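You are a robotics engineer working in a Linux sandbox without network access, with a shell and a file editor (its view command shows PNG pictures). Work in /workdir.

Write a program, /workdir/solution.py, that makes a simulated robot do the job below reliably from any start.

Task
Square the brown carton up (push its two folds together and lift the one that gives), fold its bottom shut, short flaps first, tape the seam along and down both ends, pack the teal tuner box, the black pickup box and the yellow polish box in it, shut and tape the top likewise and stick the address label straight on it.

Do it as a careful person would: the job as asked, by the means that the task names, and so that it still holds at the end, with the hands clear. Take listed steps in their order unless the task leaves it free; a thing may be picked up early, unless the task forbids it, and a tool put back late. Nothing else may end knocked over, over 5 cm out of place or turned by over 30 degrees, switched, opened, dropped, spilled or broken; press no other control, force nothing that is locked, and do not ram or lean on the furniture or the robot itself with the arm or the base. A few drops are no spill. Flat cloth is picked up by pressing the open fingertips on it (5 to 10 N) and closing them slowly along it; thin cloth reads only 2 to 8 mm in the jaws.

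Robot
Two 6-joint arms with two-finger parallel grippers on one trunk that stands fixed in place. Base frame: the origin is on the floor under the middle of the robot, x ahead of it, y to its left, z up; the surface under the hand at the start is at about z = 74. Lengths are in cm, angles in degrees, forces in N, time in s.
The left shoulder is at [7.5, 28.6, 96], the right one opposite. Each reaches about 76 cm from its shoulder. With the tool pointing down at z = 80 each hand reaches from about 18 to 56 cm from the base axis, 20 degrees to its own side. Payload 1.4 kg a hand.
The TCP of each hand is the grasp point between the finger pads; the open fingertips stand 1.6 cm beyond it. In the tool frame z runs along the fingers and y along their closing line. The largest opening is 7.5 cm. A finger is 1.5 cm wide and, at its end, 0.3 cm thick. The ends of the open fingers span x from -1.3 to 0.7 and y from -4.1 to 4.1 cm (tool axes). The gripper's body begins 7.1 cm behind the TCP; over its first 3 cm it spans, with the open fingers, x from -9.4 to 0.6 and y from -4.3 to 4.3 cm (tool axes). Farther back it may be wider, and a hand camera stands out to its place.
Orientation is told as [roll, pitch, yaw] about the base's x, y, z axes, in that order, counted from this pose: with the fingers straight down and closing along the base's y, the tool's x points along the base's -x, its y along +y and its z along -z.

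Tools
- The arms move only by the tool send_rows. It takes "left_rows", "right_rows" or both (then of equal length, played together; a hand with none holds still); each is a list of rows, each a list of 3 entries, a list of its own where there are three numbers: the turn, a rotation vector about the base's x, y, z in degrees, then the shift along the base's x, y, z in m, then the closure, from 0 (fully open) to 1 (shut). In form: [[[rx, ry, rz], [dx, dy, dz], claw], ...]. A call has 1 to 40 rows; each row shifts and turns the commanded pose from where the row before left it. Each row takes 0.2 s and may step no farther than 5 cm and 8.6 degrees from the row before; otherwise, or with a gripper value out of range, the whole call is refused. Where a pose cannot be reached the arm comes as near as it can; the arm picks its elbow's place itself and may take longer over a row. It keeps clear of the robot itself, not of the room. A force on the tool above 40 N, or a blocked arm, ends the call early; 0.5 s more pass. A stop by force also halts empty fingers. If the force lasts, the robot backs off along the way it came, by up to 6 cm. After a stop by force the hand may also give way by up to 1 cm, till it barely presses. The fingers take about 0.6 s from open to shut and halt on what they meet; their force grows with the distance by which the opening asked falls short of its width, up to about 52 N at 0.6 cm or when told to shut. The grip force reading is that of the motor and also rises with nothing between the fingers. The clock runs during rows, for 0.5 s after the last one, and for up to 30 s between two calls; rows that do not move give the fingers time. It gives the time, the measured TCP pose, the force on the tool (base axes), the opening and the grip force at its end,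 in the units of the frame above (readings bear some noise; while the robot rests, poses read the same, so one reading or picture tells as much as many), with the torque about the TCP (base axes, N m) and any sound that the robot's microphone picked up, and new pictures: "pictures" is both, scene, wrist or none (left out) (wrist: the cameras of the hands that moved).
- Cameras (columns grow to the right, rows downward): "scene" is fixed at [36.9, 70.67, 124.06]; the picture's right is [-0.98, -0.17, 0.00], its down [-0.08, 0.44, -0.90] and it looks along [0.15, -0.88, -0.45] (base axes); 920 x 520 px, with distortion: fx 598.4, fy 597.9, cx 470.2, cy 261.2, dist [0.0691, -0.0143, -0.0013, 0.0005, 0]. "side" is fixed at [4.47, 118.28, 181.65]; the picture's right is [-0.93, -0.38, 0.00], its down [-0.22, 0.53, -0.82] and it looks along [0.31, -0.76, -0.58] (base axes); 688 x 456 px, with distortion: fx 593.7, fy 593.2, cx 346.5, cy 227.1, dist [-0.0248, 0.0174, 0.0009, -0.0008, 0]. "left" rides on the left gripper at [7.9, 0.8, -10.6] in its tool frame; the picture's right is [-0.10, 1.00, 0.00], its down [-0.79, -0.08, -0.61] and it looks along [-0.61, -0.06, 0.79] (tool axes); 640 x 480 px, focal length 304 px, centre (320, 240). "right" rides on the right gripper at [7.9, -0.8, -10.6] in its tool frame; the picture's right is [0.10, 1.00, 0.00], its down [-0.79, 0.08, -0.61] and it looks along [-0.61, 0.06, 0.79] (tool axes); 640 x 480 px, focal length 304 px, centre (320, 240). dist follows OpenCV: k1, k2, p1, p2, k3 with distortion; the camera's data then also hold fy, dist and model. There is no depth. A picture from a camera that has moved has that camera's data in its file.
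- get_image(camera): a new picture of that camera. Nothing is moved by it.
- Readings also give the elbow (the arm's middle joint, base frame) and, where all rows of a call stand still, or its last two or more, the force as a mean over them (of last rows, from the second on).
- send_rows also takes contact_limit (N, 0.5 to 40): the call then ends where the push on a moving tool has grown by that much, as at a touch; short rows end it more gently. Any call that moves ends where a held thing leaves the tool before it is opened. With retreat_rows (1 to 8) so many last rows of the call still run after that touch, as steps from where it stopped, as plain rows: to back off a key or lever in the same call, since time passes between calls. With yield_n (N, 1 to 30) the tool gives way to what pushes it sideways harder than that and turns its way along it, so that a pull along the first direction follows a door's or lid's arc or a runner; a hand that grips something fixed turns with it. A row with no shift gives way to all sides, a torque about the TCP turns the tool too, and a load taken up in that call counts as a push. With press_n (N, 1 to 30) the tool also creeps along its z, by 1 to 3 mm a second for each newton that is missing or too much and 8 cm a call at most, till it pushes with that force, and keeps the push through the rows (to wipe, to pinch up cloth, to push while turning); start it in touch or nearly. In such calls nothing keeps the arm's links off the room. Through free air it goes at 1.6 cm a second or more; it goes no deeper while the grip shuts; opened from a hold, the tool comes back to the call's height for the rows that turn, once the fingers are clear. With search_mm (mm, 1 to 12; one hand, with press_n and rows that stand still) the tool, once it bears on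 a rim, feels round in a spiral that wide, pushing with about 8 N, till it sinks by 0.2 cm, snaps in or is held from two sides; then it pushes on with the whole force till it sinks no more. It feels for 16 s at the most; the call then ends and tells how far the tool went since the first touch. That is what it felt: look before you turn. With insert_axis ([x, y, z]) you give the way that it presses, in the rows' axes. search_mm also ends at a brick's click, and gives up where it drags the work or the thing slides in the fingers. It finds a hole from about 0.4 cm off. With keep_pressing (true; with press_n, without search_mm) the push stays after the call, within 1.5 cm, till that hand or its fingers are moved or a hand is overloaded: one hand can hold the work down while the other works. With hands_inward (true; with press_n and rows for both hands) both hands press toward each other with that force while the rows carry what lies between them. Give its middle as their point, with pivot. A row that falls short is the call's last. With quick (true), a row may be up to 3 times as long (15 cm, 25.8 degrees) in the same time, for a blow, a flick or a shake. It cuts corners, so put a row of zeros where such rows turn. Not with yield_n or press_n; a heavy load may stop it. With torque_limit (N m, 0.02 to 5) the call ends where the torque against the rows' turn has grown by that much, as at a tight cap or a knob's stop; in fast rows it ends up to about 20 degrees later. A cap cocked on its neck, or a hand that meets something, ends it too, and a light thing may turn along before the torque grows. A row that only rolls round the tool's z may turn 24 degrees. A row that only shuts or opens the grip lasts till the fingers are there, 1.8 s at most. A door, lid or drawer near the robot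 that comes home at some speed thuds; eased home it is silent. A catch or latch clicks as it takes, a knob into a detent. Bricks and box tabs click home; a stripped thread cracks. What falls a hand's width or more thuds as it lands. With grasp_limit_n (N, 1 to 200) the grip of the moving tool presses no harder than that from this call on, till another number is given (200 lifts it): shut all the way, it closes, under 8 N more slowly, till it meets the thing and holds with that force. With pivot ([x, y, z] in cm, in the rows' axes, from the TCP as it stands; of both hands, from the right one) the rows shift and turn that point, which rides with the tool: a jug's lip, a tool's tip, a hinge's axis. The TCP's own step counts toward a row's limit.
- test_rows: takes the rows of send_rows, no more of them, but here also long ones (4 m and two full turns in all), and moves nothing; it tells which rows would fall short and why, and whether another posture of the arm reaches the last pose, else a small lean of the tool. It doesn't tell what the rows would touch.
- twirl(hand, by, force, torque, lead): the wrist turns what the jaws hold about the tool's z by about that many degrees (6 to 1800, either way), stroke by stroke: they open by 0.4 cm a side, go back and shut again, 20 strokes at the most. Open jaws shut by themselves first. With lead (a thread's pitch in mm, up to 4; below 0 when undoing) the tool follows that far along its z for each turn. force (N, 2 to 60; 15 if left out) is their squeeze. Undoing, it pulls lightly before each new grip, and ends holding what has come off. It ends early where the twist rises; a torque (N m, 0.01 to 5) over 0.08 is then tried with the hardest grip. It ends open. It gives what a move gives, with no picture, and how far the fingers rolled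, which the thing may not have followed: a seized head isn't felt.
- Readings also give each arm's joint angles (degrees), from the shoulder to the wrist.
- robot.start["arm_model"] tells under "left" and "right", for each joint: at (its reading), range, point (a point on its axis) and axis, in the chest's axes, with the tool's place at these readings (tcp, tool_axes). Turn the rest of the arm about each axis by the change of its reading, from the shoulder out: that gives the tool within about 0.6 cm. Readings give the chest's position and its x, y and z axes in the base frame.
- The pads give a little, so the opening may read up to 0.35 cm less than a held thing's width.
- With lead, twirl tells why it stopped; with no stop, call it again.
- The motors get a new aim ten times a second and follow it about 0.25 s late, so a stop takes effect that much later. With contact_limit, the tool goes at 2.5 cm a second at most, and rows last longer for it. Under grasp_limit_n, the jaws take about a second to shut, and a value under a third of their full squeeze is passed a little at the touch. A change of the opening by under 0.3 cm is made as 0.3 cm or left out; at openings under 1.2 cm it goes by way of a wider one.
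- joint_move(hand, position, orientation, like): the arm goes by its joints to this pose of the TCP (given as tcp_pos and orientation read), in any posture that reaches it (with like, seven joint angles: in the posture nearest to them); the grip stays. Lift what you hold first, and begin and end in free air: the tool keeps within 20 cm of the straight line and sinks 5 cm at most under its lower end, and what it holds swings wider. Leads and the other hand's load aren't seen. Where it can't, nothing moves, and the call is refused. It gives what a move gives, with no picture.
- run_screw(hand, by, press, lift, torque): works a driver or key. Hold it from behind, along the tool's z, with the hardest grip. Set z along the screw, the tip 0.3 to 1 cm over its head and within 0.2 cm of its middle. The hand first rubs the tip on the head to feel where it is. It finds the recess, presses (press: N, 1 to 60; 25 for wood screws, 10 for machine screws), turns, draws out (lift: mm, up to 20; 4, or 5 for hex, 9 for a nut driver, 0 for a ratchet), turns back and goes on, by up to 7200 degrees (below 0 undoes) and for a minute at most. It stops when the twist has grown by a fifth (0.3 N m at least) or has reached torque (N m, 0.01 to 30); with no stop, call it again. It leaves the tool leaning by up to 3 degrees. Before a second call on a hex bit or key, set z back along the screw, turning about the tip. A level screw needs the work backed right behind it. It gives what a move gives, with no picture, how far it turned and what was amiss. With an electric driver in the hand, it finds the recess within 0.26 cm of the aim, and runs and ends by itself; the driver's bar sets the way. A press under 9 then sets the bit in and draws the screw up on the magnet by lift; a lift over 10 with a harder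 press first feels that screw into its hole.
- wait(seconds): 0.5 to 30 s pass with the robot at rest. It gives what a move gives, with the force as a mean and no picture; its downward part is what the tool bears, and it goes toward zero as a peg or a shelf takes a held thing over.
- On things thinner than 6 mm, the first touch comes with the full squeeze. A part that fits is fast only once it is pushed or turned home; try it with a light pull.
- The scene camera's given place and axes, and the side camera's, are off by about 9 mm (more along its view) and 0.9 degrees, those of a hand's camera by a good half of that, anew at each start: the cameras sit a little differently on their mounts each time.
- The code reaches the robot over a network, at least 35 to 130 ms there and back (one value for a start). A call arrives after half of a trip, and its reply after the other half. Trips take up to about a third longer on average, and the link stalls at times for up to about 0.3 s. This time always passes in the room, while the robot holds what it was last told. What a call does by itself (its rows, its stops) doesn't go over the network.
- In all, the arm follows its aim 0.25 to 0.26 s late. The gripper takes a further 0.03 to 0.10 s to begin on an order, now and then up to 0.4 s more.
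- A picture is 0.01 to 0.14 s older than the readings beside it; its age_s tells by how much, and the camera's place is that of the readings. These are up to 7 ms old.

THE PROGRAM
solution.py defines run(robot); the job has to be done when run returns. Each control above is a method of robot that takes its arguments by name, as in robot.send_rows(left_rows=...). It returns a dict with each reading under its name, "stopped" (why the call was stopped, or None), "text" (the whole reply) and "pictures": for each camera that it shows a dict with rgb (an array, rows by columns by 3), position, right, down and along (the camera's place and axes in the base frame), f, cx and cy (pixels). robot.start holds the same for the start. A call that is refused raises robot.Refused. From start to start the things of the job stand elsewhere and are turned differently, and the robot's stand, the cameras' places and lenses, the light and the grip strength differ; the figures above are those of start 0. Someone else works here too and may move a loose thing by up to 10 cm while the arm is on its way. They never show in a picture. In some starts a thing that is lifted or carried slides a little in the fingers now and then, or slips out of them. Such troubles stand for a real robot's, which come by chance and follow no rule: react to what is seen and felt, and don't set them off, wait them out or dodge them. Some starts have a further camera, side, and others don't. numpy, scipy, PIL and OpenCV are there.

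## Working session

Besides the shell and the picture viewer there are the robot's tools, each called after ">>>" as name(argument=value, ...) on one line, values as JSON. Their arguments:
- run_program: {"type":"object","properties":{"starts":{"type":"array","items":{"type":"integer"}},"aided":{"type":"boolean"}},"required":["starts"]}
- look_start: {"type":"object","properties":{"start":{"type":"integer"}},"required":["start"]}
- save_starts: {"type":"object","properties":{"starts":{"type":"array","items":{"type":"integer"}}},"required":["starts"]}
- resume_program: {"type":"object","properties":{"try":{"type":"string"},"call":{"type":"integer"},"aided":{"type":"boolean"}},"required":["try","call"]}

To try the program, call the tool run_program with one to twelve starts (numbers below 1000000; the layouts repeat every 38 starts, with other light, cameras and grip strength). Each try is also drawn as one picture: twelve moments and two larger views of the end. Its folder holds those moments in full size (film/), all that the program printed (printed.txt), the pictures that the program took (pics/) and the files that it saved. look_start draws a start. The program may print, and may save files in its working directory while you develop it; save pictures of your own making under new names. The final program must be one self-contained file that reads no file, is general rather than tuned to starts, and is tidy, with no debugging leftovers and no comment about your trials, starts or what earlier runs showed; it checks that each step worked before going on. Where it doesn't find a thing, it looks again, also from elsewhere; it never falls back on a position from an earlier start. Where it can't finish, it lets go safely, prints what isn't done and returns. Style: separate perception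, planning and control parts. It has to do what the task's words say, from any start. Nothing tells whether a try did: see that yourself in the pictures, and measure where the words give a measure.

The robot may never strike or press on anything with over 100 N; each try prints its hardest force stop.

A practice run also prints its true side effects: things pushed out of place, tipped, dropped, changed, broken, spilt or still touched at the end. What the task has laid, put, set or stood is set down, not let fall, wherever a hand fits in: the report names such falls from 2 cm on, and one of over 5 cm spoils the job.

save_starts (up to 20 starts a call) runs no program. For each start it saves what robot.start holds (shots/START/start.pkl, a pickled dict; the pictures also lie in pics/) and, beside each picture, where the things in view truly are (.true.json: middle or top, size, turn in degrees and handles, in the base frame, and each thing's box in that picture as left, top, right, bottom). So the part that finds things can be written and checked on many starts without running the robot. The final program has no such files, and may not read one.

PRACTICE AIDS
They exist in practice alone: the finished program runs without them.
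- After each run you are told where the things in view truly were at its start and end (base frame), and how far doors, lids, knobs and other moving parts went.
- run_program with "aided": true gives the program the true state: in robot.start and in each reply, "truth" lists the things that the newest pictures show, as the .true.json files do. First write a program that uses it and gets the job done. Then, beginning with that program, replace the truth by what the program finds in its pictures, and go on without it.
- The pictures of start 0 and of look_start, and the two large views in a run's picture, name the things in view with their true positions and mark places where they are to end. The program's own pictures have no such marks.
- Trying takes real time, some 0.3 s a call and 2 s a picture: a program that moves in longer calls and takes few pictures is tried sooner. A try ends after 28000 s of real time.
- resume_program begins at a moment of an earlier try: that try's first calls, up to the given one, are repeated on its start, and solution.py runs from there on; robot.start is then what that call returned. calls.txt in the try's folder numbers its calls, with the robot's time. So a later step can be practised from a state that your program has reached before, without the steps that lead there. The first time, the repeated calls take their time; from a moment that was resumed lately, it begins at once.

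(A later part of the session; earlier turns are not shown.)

>>> run_program(starts=[135,148,142,131,77,79,84,85,94,113], aided=true)

```text
start 135: the program ran to its end; ended at 1001 s after 527 calls; force stops 1, the hardest at 45 N; side effects: none; picture: runs/098_start135/film.png
truly, at the start (base frame, cm): brown carton middle [28.2, 2.7, 74.2], turned -83.0 degrees; teal tuner box middle [36.8, -33.7, 76.0], turned 84.0 degrees; brown carton inside top [23.8, 2.2, 82.3], turned -83.0 degrees; black pickup box middle [22.4, -34.4, 75.7], turned -83.0 degrees; yellow polish box middle [44.6, -28.1, 75.7], turned -83.0 degrees; address label middle [56.3, -40.8, 81.5], turned -64.0 degrees; brown carton left wall middle [27.8, 5.7, 74.8], turned to 2.0 degrees (shut 90.0, open 0.0); brown carton back wall middle [30.3, -13.1, 75.1], turned to 178.0 degrees (shut 90.0, open 0.0); brown carton front bottom flap middle [19.2, 1.6, 74.2], turned to 0.0 degrees (shut 90.0, open 0.0); brown carton left bottom flap middle [19.2, 4.6, 74.8], turned to 0.0 degrees (shut 90.0, open 0.0); brown carton back bottom flap middle [21.2, -14.3, 75.1], turned to 0.0 degrees (shut 90.0, open 0.0); brown carton front top flap middle [37.3, 3.9, 74.2], turned to 0.0 degrees (shut 90.0, open 0.0); brown carton left top flap middle [36.5, 6.8, 74.8], turned to 0.0 degrees (shut 90.0, open 0.0); brown carton right wall middle [30.7, -16.1, 74.5], turned to 2.0 degrees (shut 90.0, open 0.0); brown carton back top flap middle [39.3, -12.0, 75.1], turned to 0.0 degrees (shut 90.0, open 0.0); brown carton right bottom flap middle [22.0, -17.2, 74.5], turned to -0.0 degrees (shut 90.0, open 0.0)
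truly, at the end (base frame, cm): brown carton middle [45.5, -5.8, 79.2], turned -140.0 degrees; teal tuner box middle [40.9, 5.5, 76.7], turned 40.0 degrees; brown carton inside top [40.2, 0.5, 74.8], turned -140.0 degrees; yellow polish box middle [45.5, 0.4, 79.9], turned -139.0 degrees; address label middle [56.3, -40.8, 81.5], turned -64.0 degrees; red tape gun middle [36.2, 21.5, 76.9], turned 38.0 degrees; grey bar magnet middle [27.5, 38.5, 74.4], turned -90.0 degrees; brown carton right top flap middle [34.7, -4.2, 83.9], turned to 90.0 degrees (shut 90.0, open 0.0); brown carton back top flap middle [37.4, 3.5, 84.3], turned to 90.2 degrees (shut 90.0, open 0.0); brown carton right wall middle [31.6, -6.8, 79.2], turned to 89.1 degrees (shut 90.0, open 0.0); brown carton back wall middle [34.8, 6.6, 79.2], turned to 90.9 degrees (shut 90.0, open 0.0); brown carton left top flap middle [45.6, 5.0, 83.9], turned to 90.0 degrees (shut 90.0, open 0.0); brown carton front top flap middle [42.9, -2.7, 84.3], turned to 90.3 degrees (shut 90.0, open 0.0); brown carton left wall middle [48.6, 7.7, 79.2], turned to 89.1 degrees (shut 90.0, open 0.0); label feeder middle [58.6, -39.6, 77.7], turned -64.0 degrees; brown carton back bottom flap middle [37.4, 3.5, 74.2], turned to 90.0 degrees (shut 90.0, open 0.0)
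truly, parts that move: brown carton left wall turns from 90 (shut) to 0 (open) degrees: 2 at the start, 2 to 135.1 on the way, 89.1 at the end; brown carton back wall turns from 90 (shut) to 0 (open) degrees: 178 at the start, 45 to 178 on the way, 90.9 at the end; brown carton front bottom flap turns from 90 (shut) to 0 (open) degrees: 0 at the start, -1.4 to 90.3 on the way, 90 at the end; brown carton left bottom flap turns from 90 (shut) to 0 (open) degrees: 0 at the start, 0 to 94.9 on the way, 89.7 at the end; brown carton back bottom flap turns from 90 (shut) to 0 (open) degrees: 0 at the start, -2 to 90.3 on the way, 90 at the end; brown carton front top flap turns from 90 (shut) to 0 (open) degrees: 0 at the start, -0.3 to 90.3 on the way, 90.3 at the end; brown carton left top flap turns from 90 (shut) to 0 (open) degrees: 0 at the start, 0 to 94 on the way, 90 at the end; brown carton right wall turns from 90 (shut) to 0 (open) degrees: 2 at the start, 2 to 135.1 on the way, 89.1 at the end
trouble in tape2 there is no room to turn the tape gun

start 148: the program ran to its end; ended at 905 s after 457 calls; force stops 0; side effects: none; picture: runs/098_start148/film.png
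truly, at the start (base frame, cm): brown carton middle [26.9, 7.9, 74.2], turned -87.0 degrees; teal tuner box middle [42.7, -26.6, 76.0], turned 110.0 degrees; brown carton inside top [22.5, 7.7, 82.3], turned -87.0 degrees; black pickup box middle [25.4, -27.1, 75.7], turned -125.0 degrees; yellow polish box middle [40.9, -37.7, 75.7], turned -159.0 degrees; address label middle [53.8, -33.0, 81.5], turned -87.0 degrees; brown carton back wall middle [27.7, -8.0, 75.1], turned to 178.0 degrees (shut 90.0, open 0.0); brown carton left wall middle [26.8, 10.9, 74.8], turned to 2.0 degrees (shut 90.0, open 0.0); brown carton front bottom flap middle [17.8, 7.5, 74.2], turned to 0.0 degrees (shut 90.0, open 0.0); brown carton front top flap middle [36.1, 8.4, 74.2], turned to 0.0 degrees (shut 90.0, open 0.0); brown carton back bottom flap middle [18.6, -8.5, 75.1], turned to 0.0 degrees (shut 90.0, open 0.0); brown carton back top flap middle [36.8, -7.6, 75.1], turned to 0.0 degrees (shut 90.0, open 0.0); brown carton left bottom flap middle [18.1, 10.5, 74.8], turned to 0.0 degrees (shut 90.0, open 0.0); brown carton left top flap middle [35.5, 11.4, 74.8], turned to 0.0 degrees (shut 90.0, open 0.0); brown carton right wall middle [27.9, -11.1, 74.5], turned to 2.0 degrees (shut 90.0, open 0.0); brown carton right top flap middle [36.6, -10.6, 74.5], turned to -0.0 degrees (shut 90.0, open 0.0)
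truly, at the end (base frame, cm): brown carton middle [45.4, -5.3, 79.2], turned -140.0 degrees; teal tuner box middle [39.6, 5.4, 76.7], turned -139.0 degrees; brown carton inside top [40.2, 0.9, 74.8], turned -140.0 degrees; black pickup box middle [44.5, -1.6, 76.5], turned -141.0 degrees; address label middle [42.0, -1.4, 84.5], turned -50.0 degrees; red tape gun middle [36.8, 33.3, 76.9], turned -1.0 degrees; grey bar magnet middle [27.5, 48.5, 74.4], turned -90.0 degrees; grey bar magnet middle [32.5, 48.5, 74.4], turned -90.0 degrees; wound coil middle [39.0, 48.0, 74.7], turned -90.0 degrees; brown carton back top flap middle [37.4, 4.0, 84.3], turned to 90.1 degrees (shut 90.0, open 0.0); brown carton right top flap middle [34.7, -3.7, 83.9], turned to 89.9 degrees (shut 90.0, open 0.0); brown carton back wall middle [34.8, 7.1, 79.2], turned to 90.5 degrees (shut 90.0, open 0.0); brown carton right wall middle [31.6, -6.3, 79.2], turned to 89.5 degrees (shut 90.0, open 0.0); brown carton left top flap middle [45.6, 5.4, 83.9], turned to 89.9 degrees (shut 90.0, open 0.0); wound coil middle [45.0, 48.0, 74.7], turned -90.0 degrees; label feeder middle [56.4, -32.9, 77.7], turned -87.0 degrees
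truly, parts that move: brown carton back wall turns from 90 (shut) to 0 (open) degrees: 178 at the start, 45 to 178 on the way, 90.5 at the end; brown carton left wall turns from 90 (shut) to 0 (open) degrees: 2 at the start, 2 to 135.1 on the way, 89.5 at the end; brown carton front bottom flap turns from 90 (shut) to 0 (open) degrees: 0 at the start, -1.5 to 90.3 on the way, 90 at the end; brown carton front top flap turns from 90 (shut) to 0 (open) degrees: 0 at the start, 0 to 90.3 on the way, 90.2 at the end; brown carton back bottom flap turns from 90 (shut) to 0 (open) degrees: 0 at the start, -2.1 to 90.3 on the way, 90 at the end; brown carton back top flap turns from 90 (shut) to 0 (open) degrees: 0 at the start, -3 to 90.3 on the way, 90.1 at the end; brown carton left bottom flap turns from 90 (shut) to 0 (open) degrees: 0 at the start, 0 to 94.1 on the way, 89.7 at the end; brown carton left top flap turns from 90 (shut) to 0 (open) degrees: 0 at the start, 0 to 94.1 on the way, 89.9 at the end
all done

start 142: the program ran to its end; ended at 514 s after 267 calls; force stops 0; side effects: none; picture: runs/098_start142/film.png
truly, at the start (base frame, cm): brown carton middle [37.8, 4.4, 74.2], turned -93.0 degrees; teal tuner box middle [34.6, -40.7, 76.0], turned 163.0 degrees; brown carton inside top [33.4, 4.6, 82.3], turned -93.0 degrees; black pickup box middle [31.8, -28.9, 75.7], turned -92.0 degrees; yellow polish box middle [45.7, -31.6, 75.7], turned -86.0 degrees; address label middle [55.2, -32.7, 81.5], turned -88.0 degrees; brown carton front bottom flap middle [28.7, 4.9, 74.2], turned to 0.0 degrees (shut 90.0, open 0.0); brown carton left bottom flap middle [29.3, 7.8, 74.8], turned to 0.0 degrees (shut 90.0, open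 0.0); brown carton left wall middle [38.0, 7.4, 74.8], turned to 2.0 degrees (shut 90.0, open 0.0); brown carton back bottom flap middle [27.8, -11.1, 75.1], turned to 0.0 degrees (shut 90.0, open 0.0); brown carton back wall middle [37.0, -11.6, 75.1], turned to 178.0 degrees (shut 90.0, open 0.0); brown carton right bottom flap middle [28.1, -14.1, 74.5], turned to -0.0 degrees (shut 90.0, open 0.0); brown carton right wall middle [36.8, -14.6, 74.5], turned to 2.0 degrees (shut 90.0, open 0.0); brown carton left top flap middle [46.7, 6.9, 74.8], turned to 0.0 degrees (shut 90.0, open 0.0); brown carton front top flap middle [47.0, 3.8, 74.2], turned to 0.0 degrees (shut 90.0, open 0.0); brown carton back top flap middle [46.1, -12.1, 75.1], turned to 0.0 degrees (shut 90.0, open 0.0)
truly, at the end (base frame, cm): brown carton middle [46.2, -5.4, 79.2], turned -138.0 degrees; teal tuner box middle [41.0, 5.9, 76.7], turned -138.0 degrees; brown carton inside top [40.7, 0.6, 74.8], turned -138.0 degrees; black pickup box middle [22.5, -25.6, 75.7], turned -88.0 degrees; yellow polish box middle [45.7, -31.6, 75.7], turned -86.0 degrees; address label middle [55.2, -32.7, 81.5], turned -88.0 degrees; red tape gun middle [34.1, 23.5, 76.9], turned 39.0 degrees; brown carton right top flap middle [32.4, -7.0, 88.0], turned to -0.0 degrees (shut 90.0, open 0.0); brown carton back top flap middle [35.1, 6.6, 88.4], turned to 0.4 degrees (shut 90.0, open 0.0); wound coil middle [39.0, 43.0, 74.7], turned -90.0 degrees; brown carton front top flap middle [46.2, -5.3, 88.4], turned to 1.2 degrees (shut 90.0, open 0.0); wound coil middle [45.0, 43.0, 74.7], turned -90.0 degrees; brown carton left top flap middle [48.9, 8.2, 88.0], turned to 0.0 degrees (shut 90.0, open 0.0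); brown carton right wall middle [32.4, -6.9, 79.2], turned to 89.6 degrees (shut 90.0, open 0.0); brown carton back wall middle [35.1, 6.6, 79.2], turned to 90.4 degrees (shut 90.0, open 0.0); label feeder middle [57.8, -32.6, 77.7], turned -88.0 degrees
truly, parts that move: brown carton front bottom flap turns from 90 (shut) to 0 (open) degrees: 0 at the start, -1.5 to 90.3 on the way, 90.2 at the end; brown carton left bottom flap turns from 90 (shut) to 0 (open) degrees: 0 at the start, 0 to 96.2 on the way, 89.8 at the end; brown carton left wall turns from 90 (shut) to 0 (open) degrees: 2 at the start, 2 to 135.1 on the way, 89.6 at the end; brown carton back bottom flap turns from 90 (shut) to 0 (open) degrees: 0 at the start, -2.2 to 90.3 on the way, 90.1 at the end; brown carton back wall turns from 90 (shut) to 0 (open) degrees: 178 at the start, 45 to 178 on the way, 90.4 at the end; brown carton right bottom flap turns from 90 (shut) to 0 (open) degrees: -0 at the start, -0 to 101.3 on the way, 89.9 at the end; brown carton right wall turns from 90 (shut) to 0 (open) degrees: 2 at the start, 2 to 135.1 on the way, 89.6 at the end; brown carton left top flap turns from 90 (shut) to 0 (open) degrees: 0 at the start, 0 to 0 on the way, 0 at the end
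trouble in pack the hand has no room to take the black pickup box

start 131: the program ran to its end; ended at 840 s after 411 calls; force stops 0; side effects: none; picture: runs/098_start131/film.png
truly, at the start (base frame, cm): brown carton middle [45.4, 8.8, 74.2], turned -93.0 degrees; teal tuner box middle [42.3, -26.4, 76.0], turned -96.0 degrees; brown carton inside top [41.0, 9.0, 82.3], turned -93.0 degrees; black pickup box middle [33.4, -27.1, 75.7], turned -94.0 degrees; yellow polish box middle [50.6, -24.1, 75.7], turned 71.0 degrees; address label middle [62.6, -31.7, 81.5], turned -121.0 degrees; brown carton front bottom flap middle [36.3, 9.2, 74.2], turned to 0.0 degrees (shut 90.0, open 0.0); brown carton left bottom flap middle [36.8, 12.2, 74.8], turned to 0.0 degrees (shut 90.0, open 0.0); brown carton back bottom flap middle [35.5, -6.8, 75.1], turned to 0.0 degrees (shut 90.0, open 0.0); brown carton right bottom flap middle [35.8, -9.8, 74.5], turned to -0.0 degrees (shut 90.0, open 0.0); brown carton left wall middle [45.6, 11.8, 74.8], turned to 2.0 degrees (shut 90.0, open 0.0); brown carton right wall middle [44.5, -10.2, 74.5], turned to 2.0 degrees (shut 90.0, open 0.0); brown carton back wall middle [44.7, -7.2, 75.1], turned to 178.0 degrees (shut 90.0, open 0.0); brown carton right top flap middle [53.2, -10.6, 74.5], turned to -0.0 degrees (shut 90.0, open 0.0); brown carton left top flap middle [54.3, 11.4, 74.8], turned to 0.0 degrees (shut 90.0, open 0.0); brown carton back top flap middle [53.8, -7.6, 75.1], turned to 0.0 degrees (shut 90.0, open 0.0)
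truly, at the end (base frame, cm): brown carton middle [48.3, -3.6, 79.2], turned -144.0 degrees; teal tuner box middle [44.2, 8.5, 76.7], turned -146.0 degrees; brown carton inside top [43.5, 3.0, 74.8], turned -144.0 degrees; black pickup box middle [48.0, 1.1, 76.4], turned -143.0 degrees; yellow polish box middle [48.2, 2.4, 80.0], turned 38.0 degrees; address label middle [41.5, 5.3, 84.5], turned -54.0 degrees; red tape gun middle [48.9, 32.0, 76.9], turned 3.0 degrees; brown carton back top flap middle [40.9, 6.2, 84.3], turned to 90.1 degrees (shut 90.0, open 0.0); grey bar magnet middle [37.5, 48.5, 74.4], turned -90.0 degrees; brown carton back wall middle [38.5, 9.5, 79.2], turned to 90.7 degrees (shut 90.0, open 0.0); grey bar magnet middle [42.5, 48.5, 74.4], turned -90.0 degrees; brown carton left top flap middle [49.1, 7.1, 83.9], turned to 89.9 degrees (shut 90.0, open 0.0); brown carton right top flap middle [37.6, -1.2, 83.9], turned to 89.9 degrees (shut 90.0, open 0.0); brown carton right wall middle [34.3, -3.6, 79.2], turned to 89.3 degrees (shut 90.0, open 0.0); wound coil middle [49.0, 48.0, 74.7], turned -90.0 degrees; brown carton left wall middle [52.4, 9.6, 79.2], turned to 89.3 degrees (shut 90.0, open 0.0)
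truly, parts that move: brown carton front bottom flap turns from 90 (shut) to 0 (open) degrees: 0 at the start, -1.5 to 90.3 on the way, 90 at the end; brown carton left bottom flap turns from 90 (shut) to 0 (open) degrees: 0 at the start, 0 to 92.6 on the way, 89.7 at the end; brown carton back bottom flap turns from 90 (shut) to 0 (open) degrees: 0 at the start, -2.1 to 90.3 on the way, 90 at the end; brown carton right bottom flap turns from 90 (shut) to 0 (open) degrees: -0 at the start, -0 to 104 on the way, 89.7 at the end; brown carton left wall turns from 90 (shut) to 0 (open) degrees: 2 at the start, 2 to 135 on the way, 89.3 at the end; brown carton right wall turns from 90 (shut) to 0 (open) degrees: 2 at the start, 2 to 135 on the way, 89.3 at the end; brown carton back wall turns from 90 (shut) to 0 (open) degrees: 178 at the start, 45 to 178 on the way, 90.7 at the end; brown carton right top flap turns from 90 (shut) to 0 (open) degrees: -0 at the start, -1.5 to 97.4 on the way, 89.9 at the end
all done

start 77: the program ran to its end; ended at 845 s after 435 calls; force stops 1, the hardest at 41 N; side effects: none; picture: runs/098_start77/film.png
truly, at the start (base frame, cm): brown carton middle [39.7, -1.7, 74.2], turned -67.0 degrees; teal tuner box middle [42.8, -36.3, 76.0], turned -71.0 degrees; brown carton inside top [35.6, -3.5, 82.3], turned -67.0 degrees; black pickup box middle [30.3, -32.9, 75.7], turned -91.0 degrees; yellow polish box middle [30.8, -45.0, 75.7], turned 21.0 degrees; address label middle [54.8, -39.2, 81.5], turned -70.0 degrees; brown carton left bottom flap middle [30.5, -2.4, 74.8], turned to 0.0 degrees (shut 90.0, open 0.0); brown carton front bottom flap middle [31.3, -5.3, 74.2], turned to 0.0 degrees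 (shut 90.0, open 0.0); brown carton left wall middle [38.6, 1.0, 74.8], turned to 2.0 degrees (shut 90.0, open 0.0); brown carton back bottom flap middle [37.5, -20.0, 75.1], turned to 0.0 degrees (shut 90.0, open 0.0); brown carton left top flap middle [46.6, 4.4, 74.8], turned to 0.0 degrees (shut 90.0, open 0.0); brown carton front top flap middle [48.2, 1.8, 74.2], turned to 0.0 degrees (shut 90.0, open 0.0); brown carton back wall middle [46.0, -16.5, 75.1], turned to 178.0 degrees (shut 90.0, open 0.0); brown carton right bottom flap middle [39.1, -22.6, 74.5], turned to -0.0 degrees (shut 90.0, open 0.0); brown carton back top flap middle [54.4, -12.9, 75.1], turned to 0.0 degrees (shut 90.0, open 0.0); label feeder middle [57.2, -38.3, 77.7], turned -70.0 degrees
truly, at the end (base frame, cm): brown carton middle [48.1, -7.7, 79.2], turned -141.0 degrees; brown carton inside top [43.0, -1.3, 74.8], turned -141.0 degrees; black pickup box middle [48.5, -2.9, 76.4], turned -141.0 degrees; yellow polish box middle [48.0, -2.3, 79.9], turned 40.0 degrees; address label middle [41.1, 0.9, 84.5], turned -51.0 degrees; grey bar magnet middle [32.5, 38.5, 74.4], turned -90.0 degrees; grey bar magnet middle [37.5, 38.5, 74.4], turned -90.0 degrees; red tape gun middle [42.1, 22.6, 76.9], turned 11.0 degrees; wound coil middle [44.0, 38.0, 74.7], turned -90.0 degrees; brown carton right top flap middle [37.4, -5.7, 83.9], turned to 89.9 degrees (shut 90.0, open 0.0); brown carton right wall middle [34.2, -8.3, 79.2], turned to 89.6 degrees (shut 90.0, open 0.0); wound coil middle [50.0, 38.0, 74.7], turned -90.0 degrees; brown carton back wall middle [37.8, 5.1, 79.2], turned to 90.4 degrees (shut 90.0, open 0.0); brown carton back top flap middle [40.4, 1.9, 84.3],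 turned to 90.1 degrees (shut 90.0, open 0.0); brown carton front top flap middle [45.6, -4.5, 84.3], turned to 90.2 degrees (shut 90.0, open 0.0); label feeder middle [57.2, -38.3, 77.7], turned -70.0 degrees
truly, parts that move: brown carton left bottom flap turns from 90 (shut) to 0 (open) degrees: 0 at the start, 0 to 94.1 on the way, 89.7 at the end; brown carton front bottom flap turns from 90 (shut) to 0 (open) degrees: 0 at the start, -1.5 to 90.3 on the way, 90 at the end; brown carton left wall turns from 90 (shut) to 0 (open) degrees: 2 at the start, 2 to 135 on the way, 89.6 at the end; brown carton back bottom flap turns from 90 (shut) to 0 (open) degrees: 0 at the start, -2.1 to 90.3 on the way, 90 at the end; brown carton left top flap turns from 90 (shut) to 0 (open) degrees: 0 at the start, 0 to 93.8 on the way, 89.9 at the end; brown carton front top flap turns from 90 (shut) to 0 (open) degrees: 0 at the start, 0 to 90.3 on the way, 90.2 at the end; brown carton back wall turns from 90 (shut) to 0 (open) degrees: 178 at the start, 45 to 178 on the way, 90.4 at the end; brown carton right bottom flap turns from 90 (shut) to 0 (open) degrees: -0 at the start, -0.3 to 102.3 on the way, 89.7 at the end
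all done

start 79: the program ran to its end; ended at 831 s after 407 calls; force stops 0; side effects: none; picture: runs/098_start79/film.png
truly, at the start (base frame, cm): brown carton middle [54.1, 8.7, 74.2], turned -106.0 degrees; teal tuner box middle [48.1, -24.9, 76.0], turned -80.0 degrees; brown carton inside top [49.8, 9.9, 82.3], turned -106.0 degrees; black pickup box middle [39.2, -25.2, 75.7], turned -81.0 degrees; yellow polish box middle [40.2, -35.7, 75.7], turned -173.0 degrees; address label middle [59.9, -34.5, 81.5], turned -70.0 degrees; brown carton front bottom flap middle [45.3, 11.3, 74.2], turned to 0.0 degrees (shut 90.0, open 0.0); brown carton back bottom flap middle [40.8, -4.1, 75.1], turned to 0.0 degrees (shut 90.0, open 0.0); brown carton left bottom flap middle [46.5, 14.0, 74.8], turned to 0.0 degrees (shut 90.0, open 0.0); brown carton right bottom flap middle [40.3, -7.1, 74.5], turned to -0.0 degrees (shut 90.0, open 0.0); brown carton right wall middle [48.7, -9.6, 74.5], turned to 2.0 degrees (shut 90.0, open 0.0); brown carton back wall middle [49.5, -6.7, 75.1], turned to 178.0 degrees (shut 90.0, open 0.0); brown carton left wall middle [54.9, 11.6, 74.8], turned to 2.0 degrees (shut 90.0, open 0.0); brown carton right top flap middle [57.1, -12.0, 74.5], turned to -0.0 degrees (shut 90.0, open 0.0); brown carton back top flap middle [58.3, -9.3, 75.1], turned to 0.0 degrees (shut 90.0, open 0.0); label feeder middle [62.4, -33.6, 77.7], turned -70.0 degrees
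truly, at the end (base frame, cm): brown carton middle [48.3, -7.7, 79.2], turned -144.0 degrees; teal tuner box middle [44.5, 4.3, 76.7], turned -146.0 degrees; brown carton inside top [43.4, -1.1, 74.8], turned -144.0 degrees; black pickup box middle [48.5, -3.1, 76.4], turned -144.0 degrees; yellow polish box middle [48.7, -1.8, 79.9], turned -143.0 degrees; address label middle [41.6, 1.4, 84.5], turned -54.0 degrees; brown carton right top flap middle [37.6, -5.4, 83.9], turned to 89.9 degrees (shut 90.0, open 0.0); brown carton right wall middle [34.3, -7.8, 79.2], turned to 89.1 degrees (shut 90.0, open 0.0); grey bar magnet middle [42.5, 48.5, 74.4], turned -90.0 degrees; brown carton back wall middle [38.4, 5.3, 79.2], turned to 90.9 degrees (shut 90.0, open 0.0); brown carton back top flap middle [40.8, 2.1, 84.3], turned to 90.2 degrees (shut 90.0, open 0.0); red tape gun middle [53.6, 34.3, 76.9], turned 0.0 degrees; brown carton front top flap middle [45.9, -4.4, 84.3], turned to 90.2 degrees (shut 90.0, open 0.0); grey bar magnet middle [47.5, 48.5, 74.4], turned -90.0 degrees; brown carton left top flap middle [49.1, 3.0, 83.9], turned to 89.9 degrees (shut 90.0, open 0.0); wound coil middle [54.0, 48.0, 74.7], turned -90.0 degrees
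truly, parts that move: brown carton front bottom flap turns from 90 (shut) to 0 (open) degrees: 0 at the start, -1.5 to 90.3 on the way, 90 at the end; brown carton back bottom flap turns from 90 (shut) to 0 (open) degrees: 0 at the start, -2.2 to 90.3 on the way, 90 at the end; brown carton left bottom flap turns from 90 (shut) to 0 (open) degrees: 0 at the start, 0 to 92.4 on the way, 89.7 at the end; brown carton right bottom flap turns from 90 (shut) to 0 (open) degrees: -0 at the start, -0 to 101.1 on the way, 89.9 at the end; brown carton right wall turns from 90 (shut) to 0 (open) degrees: 2 at the start, 2 to 135.1 on the way, 89.1 at the end; brown carton back wall turns from 90 (shut) to 0 (open) degrees: 178 at the start, 45 to 178 on the way, 90.9 at the end; brown carton left wall turns from 90 (shut) to 0 (open) degrees: 2 at the start, 2 to 135.1 on the way, 89.1 at the end; brown carton right top flap turns from 90 (shut) to 0 (open) degrees: -0 at the start, -1 to 98 on the way, 89.9 at the end
all done

start 84: the program ran to its end; ended at 809 s after 400 calls; force stops 0; side effects: none; picture: runs/098_start84/film.png
truly, at the start (base frame, cm): brown carton middle [49.7, -3.9, 74.2], turned -108.0 degrees; teal tuner box middle [37.9, -33.4, 76.0], turned -3.0 degrees; brown carton inside top [45.5, -2.6, 82.3], turned -108.0 degrees; black pickup box middle [27.1, -44.4, 75.7], turned 103.0 degrees; yellow polish box middle [38.7, -45.1, 75.7], turned 85.0 degrees; address label middle [58.9, -41.1, 81.5], turned -77.0 degrees; brown carton front bottom flap middle [41.1, -1.1, 74.2], turned to 0.0 degrees (shut 90.0, open 0.0); brown carton left bottom flap middle [42.4, 1.6, 74.8], turned to 0.0 degrees (shut 90.0,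 open 0.0); brown carton back bottom flap middle [36.1, -16.3, 75.1], turned to 0.0 degrees (shut 90.0, open 0.0); brown carton right bottom flap middle [35.5, -19.3, 74.5], turned to -0.0 degrees (shut 90.0, open 0.0); brown carton left wall middle [50.7, -1.1, 74.8], turned to 2.0 degrees (shut 90.0, open 0.0); red tape gun middle [44.4, 21.1, 76.9], turned 3.0 degrees; brown carton back wall middle [44.8, -19.1, 75.1], turned to 178.0 degrees (shut 90.0, open 0.0); brown carton right wall middle [43.8, -22.0, 74.5], turned to 2.0 degrees (shut 90.0, open 0.0); brown carton left top flap middle [59.0, -3.8, 74.8], turned to 0.0 degrees (shut 90.0, open 0.0); brown carton right top flap middle [52.2, -24.7, 74.5], turned to -0.0 degrees (shut 90.0, open 0.0)
truly, at the end (base frame, cm): brown carton middle [46.7, -5.9, 79.2], turned -140.0 degrees; teal tuner box middle [42.1, 5.8, 76.7], turned 38.0 degrees; brown carton inside top [41.5, 0.4, 74.8], turned -140.0 degrees; black pickup box middle [46.6, -1.5, 76.4], turned -140.0 degrees; yellow polish box middle [46.6, 0.5, 79.9], turned -140.0 degrees; address label middle [39.2, 2.5, 84.5], turned -51.0 degrees; grey bar magnet middle [32.5, 38.5, 74.4], turned -90.0 degrees; grey bar magnet middle [37.5, 38.5, 74.4], turned -90.0 degrees; wound coil middle [44.0, 38.0, 74.7], turned -90.0 degrees; red tape gun middle [44.5, 21.2, 76.9], turned 3.0 degrees; brown carton right top flap middle [35.9, -4.2, 83.9], turned to 89.9 degrees (shut 90.0, open 0.0); brown carton right wall middle [32.8, -6.8, 79.2], turned to 89.4 degrees (shut 90.0, open 0.0); brown carton back top flap middle [38.7, 3.5, 84.3], turned to 90.2 degrees (shut 90.0, open 0.0); wound coil middle [50.0, 38.0, 74.7], turned -90.0 degrees; brown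 carton back wall middle [36.1, 6.6, 79.2], turned to 90.6 degrees (shut 90.0, open 0.0); brown carton front top flap middle [44.1, -2.8, 84.3], turned to 90.2 degrees (shut 90.0, open 0.0)
truly, parts that move: brown carton front bottom flap turns from 90 (shut) to 0 (open) degrees: 0 at the start, -1.4 to 90.3 on the way, 90 at the end; brown carton left bottom flap turns from 90 (shut) to 0 (open) degrees: 0 at the start, 0 to 93.1 on the way, 89.7 at the end; brown carton back bottom flap turns from 90 (shut) to 0 (open) degrees: 0 at the start, -2.2 to 90.3 on the way, 90 at the end; brown carton right bottom flap turns from 90 (shut) to 0 (open) degrees: -0 at the start, -0 to 99.8 on the way, 89.7 at the end; brown carton left wall turns from 90 (shut) to 0 (open) degrees: 2 at the start, 2 to 135.1 on the way, 89.4 at the end; brown carton back wall turns from 90 (shut) to 0 (open) degrees: 178 at the start, 45 to 178 on the way, 90.6 at the end; brown carton right wall turns from 90 (shut) to 0 (open) degrees: 2 at the start, 2 to 135.1 on the way, 89.4 at the end; brown carton left top flap turns from 90 (shut) to 0 (open) degrees: 0 at the start, 0 to 94.3 on the way, 89.9 at the end
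all done

start 85: the program ran to its end; ended at 546 s after 283 calls; force stops 0; side effects: none; picture: runs/098_start85/film.png
truly, at the start (base frame, cm): brown carton middle [40.3, -1.3, 74.2], turned -98.0 degrees; teal tuner box middle [37.2, -44.7, 76.0], turned -99.0 degrees; brown carton inside top [35.9, -0.8, 82.3], turned -98.0 degrees; black pickup box middle [27.2, -35.0, 75.7], turned -87.0 degrees; yellow polish box middle [52.9, -37.2, 75.7], turned -84.0 degrees; address label middle [60.6, -37.1, 81.5], turned -86.0 degrees; brown carton left bottom flap middle [32.0, 2.8, 74.8], turned to 0.0 degrees (shut 90.0, open 0.0); brown carton front bottom flap middle [31.2, -0.1, 74.2], turned to 0.0 degrees (shut 90.0, open 0.0); brown carton left wall middle [40.7, 1.6, 74.8], turned to 2.0 degrees (shut 90.0, open 0.0); brown carton back bottom flap middle [29.1, -16.0, 75.1], turned to 0.0 degrees (shut 90.0, open 0.0); brown carton right bottom flap middle [29.1, -19.0, 74.5], turned to -0.0 degrees (shut 90.0, open 0.0); brown carton back wall middle [38.2, -17.2, 75.1], turned to 178.0 degrees (shut 90.0, open 0.0); brown carton left top flap middle [49.4, 0.5, 74.8], turned to 0.0 degrees (shut 90.0, open 0.0); brown carton right wall middle [37.8, -20.2, 74.5], turned to 2.0 degrees (shut 90.0, open 0.0); brown carton front top flap middle [49.3, -2.6, 74.2], turned to 0.0 degrees (shut 90.0, open 0.0); brown carton right top flap middle [46.4, -21.3, 74.5], turned to -0.0 degrees (shut 90.0, open 0.0)
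truly, at the end (base frame, cm): brown carton middle [47.2, -5.7, 90.5], turned -145.0 degrees; teal tuner box middle [37.2, -44.7, 76.0], turned -99.0 degrees; brown carton inside top [49.8, -9.3, 82.4], turned -145.0 degrees; black pickup box middle [27.2, -35.0, 75.7], turned -87.0 degrees; yellow polish box middle [52.9, -37.2, 75.7], turned -84.0 degrees; address label middle [60.6, -37.1, 81.5], turned -86.0 degrees; red tape gun middle [34.2, 21.3, 76.9], turned 38.0 degrees; brown carton right wall middle [37.9, -12.2, 82.4], turned to 88.7 degrees (shut 90.0, open 0.0); grey bar magnet middle [37.5, 38.5, 74.4], turned -90.0 degrees; brown carton right bottom flap middle [44.0, -13.7, 82.3], turned to 89.9 degrees (shut 90.0, open 0.0); wound coil middle [44.0, 38.0, 74.7], turned -90.0 degrees; brown carton right top flap middle [32.9, -5.1, 82.4], turned to -0.0 degrees (shut 90.0, open 0.0); brown carton front bottom flap middle [50.1, -9.8, 86.5], turned to 90.2 degrees (shut 90.0, open 0.0); brown carton front top flap middle [42.0, 1.8, 90.5], turned to 1.0 degrees (shut 90.0, open 0.0); wound coil middle [50.0, 38.0, 74.7], turned -90.0 degrees; brown carton left top flap middle [51.2, 7.8, 82.3], turned to 1.0 degrees (shut 90.0, open 0.0)
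truly, parts that move: brown carton left bottom flap turns from 90 (shut) to 0 (open) degrees: 0 at the start, 0 to 95.5 on the way, 89.9 at the end; brown carton front bottom flap turns from 90 (shut) to 0 (open) degrees: 0 at the start, -1.5 to 90.3 on the way, 90.2 at the end; brown carton left wall turns from 90 (shut) to 0 (open) degrees: 2 at the start, 2 to 135.1 on the way, 88.7 at the end; brown carton back bottom flap turns from 90 (shut) to 0 (open) degrees: 0 at the start, -2.1 to 90.3 on the way, 90.1 at the end; brown carton right bottom flap turns from 90 (shut) to 0 (open) degrees: -0 at the start, -0 to 100.8 on the way, 89.9 at the end; brown carton back wall turns from 90 (shut) to 0 (open) degrees: 178 at the start, 45 to 178 on the way, 91.3 at the end; brown carton left top flap turns from 90 (shut) to 0 (open) degrees: 0 at the start, 0 to 4.4 on the way, 1 at the end; brown carton right wall turns from 90 (shut) to 0 (open) degrees: 2 at the start, 2 to 135.1 on the way, 88.7 at the end
trouble in turn_over the carton is not as it should be

start 94: the program ran to its end; ended at 506 s after 265 calls; force stops 0; side effects: none; picture: runs/098_start94/film.png
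truly, at the start (base frame, cm): brown carton middle [43.9, 8.7, 74.2], turned -72.0 degrees; teal tuner box middle [43.2, -27.0, 76.0], turned -94.0 degrees; brown carton inside top [39.7, 7.3, 82.3], turned -72.0 degrees; black pickup box middle [35.0, -25.7, 75.7], turned -84.0 degrees; yellow polish box middle [54.4, -28.3, 75.7], turned -88.0 degrees; address label middle [63.6, -29.9, 81.5], turned -65.0 degrees; brown carton left bottom flap middle [34.6, 8.8, 74.8], turned to 0.0 degrees (shut 90.0, open 0.0); brown carton front bottom flap middle [35.2, 5.8, 74.2], turned to 0.0 degrees (shut 90.0, open 0.0); brown carton back bottom flap middle [40.2, -9.3, 75.1], turned to 0.0 degrees (shut 90.0, open 0.0); brown carton left wall middle [42.9, 11.6, 74.8], turned to 2.0 degrees (shut 90.0, open 0.0); brown carton back wall middle [48.9, -6.5, 75.1], turned to 178.0 degrees (shut 90.0, open 0.0); brown carton left top flap middle [51.2, 14.3, 74.8], turned to 0.0 degrees (shut 90.0, open 0.0); brown carton front top flap middle [52.6, 11.6, 74.2], turned to 0.0 degrees (shut 90.0, open 0.0); brown carton back top flap middle [57.6, -3.6, 75.1], turned to 0.0 degrees (shut 90.0, open 0.0); label feeder middle [65.9, -28.8, 77.7], turned -65.0 degrees
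truly, at the end (base frame, cm): brown carton middle [41.3, 7.6, 87.1], turned -144.0 degrees; teal tuner box middle [43.2, -27.0, 76.0], turned -94.0 degrees; brown carton inside top [46.2, 1.0, 91.6], turned -144.0 degrees; black pickup box middle [35.0, -25.7, 75.7], turned -84.0 degrees; yellow polish box middle [54.4, -28.3, 75.7], turned -88.0 degrees; address label middle [63.6, -29.9, 81.5], turned -65.0 degrees; red tape gun middle [35.3, 25.1, 76.9], turned 53.0 degrees; brown carton right wall middle [37.0, -5.7, 87.1], turned to 88.7 degrees (shut 90.0, open 0.0); brown carton right bottom flap middle [40.4, -3.4, 91.8], turned to 89.7 degrees (shut 90.0, open 0.0); brown carton front bottom flap middle [43.7, 4.3, 92.2], turned to 90.0 degrees (shut 90.0, open 0.0); grey bar magnet middle [37.5, 48.5, 74.4], turned -90.0 degrees; grey bar magnet middle [42.5, 48.5, 74.4], turned -90.0 degrees; brown carton back bottom flap middle [48.3, -2.5, 92.2], turned to 90.0 degrees (shut 90.0, open 0.0); brown carton left bottom flap middle [51.7, 5.2, 91.8], turned to 89.7 degrees (shut 90.0, open 0.0); brown carton back wall middle [50.8, -5.8, 87.1], turned to 91.3 degrees (shut 90.0, open 0.0); brown carton right top flap middle [37.0, -5.7, 78.4], turned to -0.0 degrees (shut 90.0, open 0.0)
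truly, parts that move: brown carton left bottom flap turns from 90 (shut) to 0 (open) degrees: 0 at the start, 0 to 94.6 on the way, 89.7 at the end; brown carton front bottom flap turns from 90 (shut) to 0 (open) degrees: 0 at the start, -1.5 to 90.3 on the way, 90 at the end; brown carton back bottom flap turns from 90 (shut) to 0 (open) degrees: 0 at the start, -2.1 to 90.3 on the way, 90 at the end; brown carton left wall turns from 90 (shut) to 0 (open) degrees: 2 at the start, 2 to 135.1 on the way, 88.7 at the end; brown carton back wall turns from 90 (shut) to 0 (open) degrees: 178 at the start, 45 to 178 on the way, 91.3 at the end; brown carton left top flap turns from 90 (shut) to 0 (open) degrees: 0 at the start, 0 to 4.8 on the way, 1 at the end; brown carton front top flap turns from 90 (shut) to 0 (open) degrees: 0 at the start, 0 to 3.9 on the way, 1.6 at the end; brown carton back top flap turns from 90 (shut) to 0 (open) degrees: 0 at the start, -1.8 to 1.2 on the way, 0.2 at the end
trouble in tape the roller has left its track

start 113: the program ran to its end; ended at 827 s after 405 calls; force stops 0; side effects: none; picture: runs/098_start113/film.png
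truly, at the start (base frame, cm): brown carton middle [54.2, 9.7, 74.2], turned -106.0 degrees; teal tuner box middle [55.5, -23.2, 76.0], turned -33.0 degrees; brown carton inside top [49.9, 10.9, 82.3], turned -106.0 degrees; black pickup box middle [39.7, -23.9, 75.7], turned -97.0 degrees; yellow polish box middle [50.5, -35.3, 75.7], turned 58.0 degrees; address label middle [69.8, -29.6, 81.5], turned -82.0 degrees; brown carton back bottom flap middle [41.2, -3.2, 75.1], turned to 0.0 degrees (shut 90.0, open 0.0); brown carton front bottom flap middle [45.4, 12.2, 74.2], turned to 0.0 degrees (shut 90.0, open 0.0); brown carton left bottom flap middle [46.6, 15.0, 74.8], turned to 0.0 degrees (shut 90.0, open 0.0); brown carton right bottom flap middle [40.7, -6.2, 74.5], turned to -0.0 degrees (shut 90.0, open 0.0); brown carton back wall middle [50.0, -5.7, 75.1], turned to 178.0 degrees (shut 90.0, open 0.0); brown carton left wall middle [55.1, 12.6, 74.8], turned to 2.0 degrees (shut 90.0, open 0.0); brown carton back top flap middle [58.8, -8.1, 75.1], turned to 0.0 degrees (shut 90.0, open 0.0); brown carton front top flap middle [63.0, 7.3, 74.2], turned to 0.0 degrees (shut 90.0, open 0.0); brown carton left top flap middle [63.5, 10.3, 74.8], turned to 0.0 degrees (shut 90.0, open 0.0); red tape gun middle [51.1, 32.0, 76.9], turned -2.0 degrees
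truly, at the end (base frame, cm): brown carton middle [48.1, -7.0, 79.2], turned -145.0 degrees; teal tuner box middle [44.6, 5.6, 76.7], turned 32.0 degrees; brown carton inside top [43.4, -0.3, 74.8], turned -145.0 degrees; black pickup box middle [48.0, -2.4, 76.4], turned -145.0 degrees; yellow polish box middle [44.8, -3.1, 79.8], turned 36.0 degrees; address label middle [41.0, 2.1, 84.5], turned -56.0 degrees; brown carton right top flap middle [37.5, -4.4, 83.9], turned to 89.9 degrees (shut 90.0, open 0.0); brown carton right wall middle [34.2, -6.7, 79.2], turned to 89.6 degrees (shut 90.0, open 0.0); red tape gun middle [51.1, 32.2, 76.9], turned -3.0 degrees; grey bar magnet middle [42.5, 48.5, 74.4], turned -90.0 degrees; brown carton back wall middle [38.7, 6.4, 79.2], turned to 90.4 degrees (shut 90.0, open 0.0); brown carton back top flap middle [41.0, 3.0, 84.3], turned to 90.1 degrees (shut 90.0, open 0.0); brown carton front top flap middle [45.8, -3.7, 84.3], turned to 90.2 degrees (shut 90.0, open 0.0); grey bar magnet middle [47.5, 48.5, 74.4], turned -90.0 degrees; brown carton left top flap middle [49.3, 3.7, 83.9], turned to 89.9 degrees (shut 90.0, open 0.0); wound coil middle [54.0, 48.0, 74.7], turned -90.0 degrees
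truly, parts that move: brown carton back bottom flap turns from 90 (shut) to 0 (open) degrees: 0 at the start, -2.6 to 90.3 on the way, 90 at the end; brown carton front bottom flap turns from 90 (shut) to 0 (open) degrees: 0 at the start, -1.5 to 90.3 on the way, 90 at the end; brown carton left bottom flap turns from 90 (shut) to 0 (open) degrees: 0 at the start, 0 to 93 on the way, 89.7 at the end; brown carton right bottom flap turns from 90 (shut) to 0 (open) degrees: -0 at the start, -0 to 105.3 on the way, 89.9 at the end; brown carton back wall turns from 90 (shut) to 0 (open) degrees: 178 at the start, 45 to 178 on the way, 90.4 at the end; brown carton left wall turns from 90 (shut) to 0 (open) degrees: 2 at the start, 2 to 135.1 on the way, 89.6 at the end; brown carton back top flap turns from 90 (shut) to 0 (open) degrees: 0 at the start, -1.6 to 90.3 on the way, 90.1 at the end; brown carton front top flap turns from 90 (shut) to 0 (open) degrees: 0 at the start, 0 to 90.3 on the way, 90.2 at the end
all done
```

```bash
cd /workdir; cat /tmp/mockall.txt | cut -c1-200 | tail -50; wc -l src/*.py
```

```text
1  t 674 cpu 47 []
3  t 667 cpu 51 []
5  t 670 cpu 63 []
7  t 654 cpu 163 []
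9  t 671 cpu 57 []
11  t 671 cpu 80 []
13  t 658 cpu 74 []
15  t 659 cpu 67 []
18  t 678 cpu 59 []
20  t 671 cpu 50 []
23  t 670 cpu 47 []
25  t 656 cpu 42 []
27  t 659 cpu 60 []
30  t 672 cpu 87 []
32  t 676 cpu 68 []
36  t 691 cpu 90 []
2  t 663 cpu 51 []
4  t 667 cpu 50 []
6  t 674 cpu 59 []
8  t 655 cpu 167 []
10  t 659 cpu 62 []
12 
  no room left -0.1 plan_clamp
     2 [53.6  4.3 83.1] {'t0': (-0.1, 6)}
     3 [53.7  4.4 83.1] {'t0': (0.0, 6)}
     4 [52.7  5.6 85.5] {'t0': (0.0, 6)}
     5 [51.5  7.2 87.2] {'t0': (0.0, 6)}
     6 [50.9  8.  88. ] {'t0': (-0.0, 6)}
     7 [50.9  8.  89.5] {'t0': (-0.0, 6)}
     8 [58.6 -1.9 89.5] {'t0': (0.0, 6)}
     9 [57.1  0.1 87.7] {'t0': (0.0, 6)}
     10 [54.7  3.1 86.8] {'t0': (-0.0, 6)}
     11 [52.7  5.7 85.2] {'t0': (0.0, 6)}
     12 [51.2  7.6 83.3] {'tape g1': (-0.2, 285), 't0': (0.0, 6)}
     13 [51.2  7.6 83.3] {'tape g1': (-0.2, 285), 't0': (0.0, 6)}
     14 [52.9  8.9 83.3] {'tape g1': (-0.2, 285)} t 679 cpu 85 []
14  t 673 cpu 67 []
16  t 665 cpu 65 []
19  t 663 cpu 55 []
22  t 658 cpu 47 []
24  t 675 cpu 42 []
26  t 663 cpu 44 []
29  t 655 cpu 61 []
31  t 657 cpu 80 []
35  t 662 cpu 60 []
37  t 661 cpu 85 []
   159 src/a_kin.py
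    94 src/b_body.py
   183 src/c_calib.py
   101 src/c_view.py
   107 src/d_things.py
   104 src/e_fit.py
   210 src/e_things.py
   125 src/f2_asquare.py
   155 src/f2_boxes.py
   161 src/f2_clamp.py
   137 src/f2_flaps.py
   137 src/f2_gun.py
   219 src/f_plan.py
   224 src/g_ctl.py
   173 src/g_eyes.py
   219 src/h1_carton.py
    96 src/h2_folding.py
   139 src/h3_taping.py
   197 src/h4_packing.py
   129 src/h9_job.py
   112 src/x_dev.py
  3181 total
```

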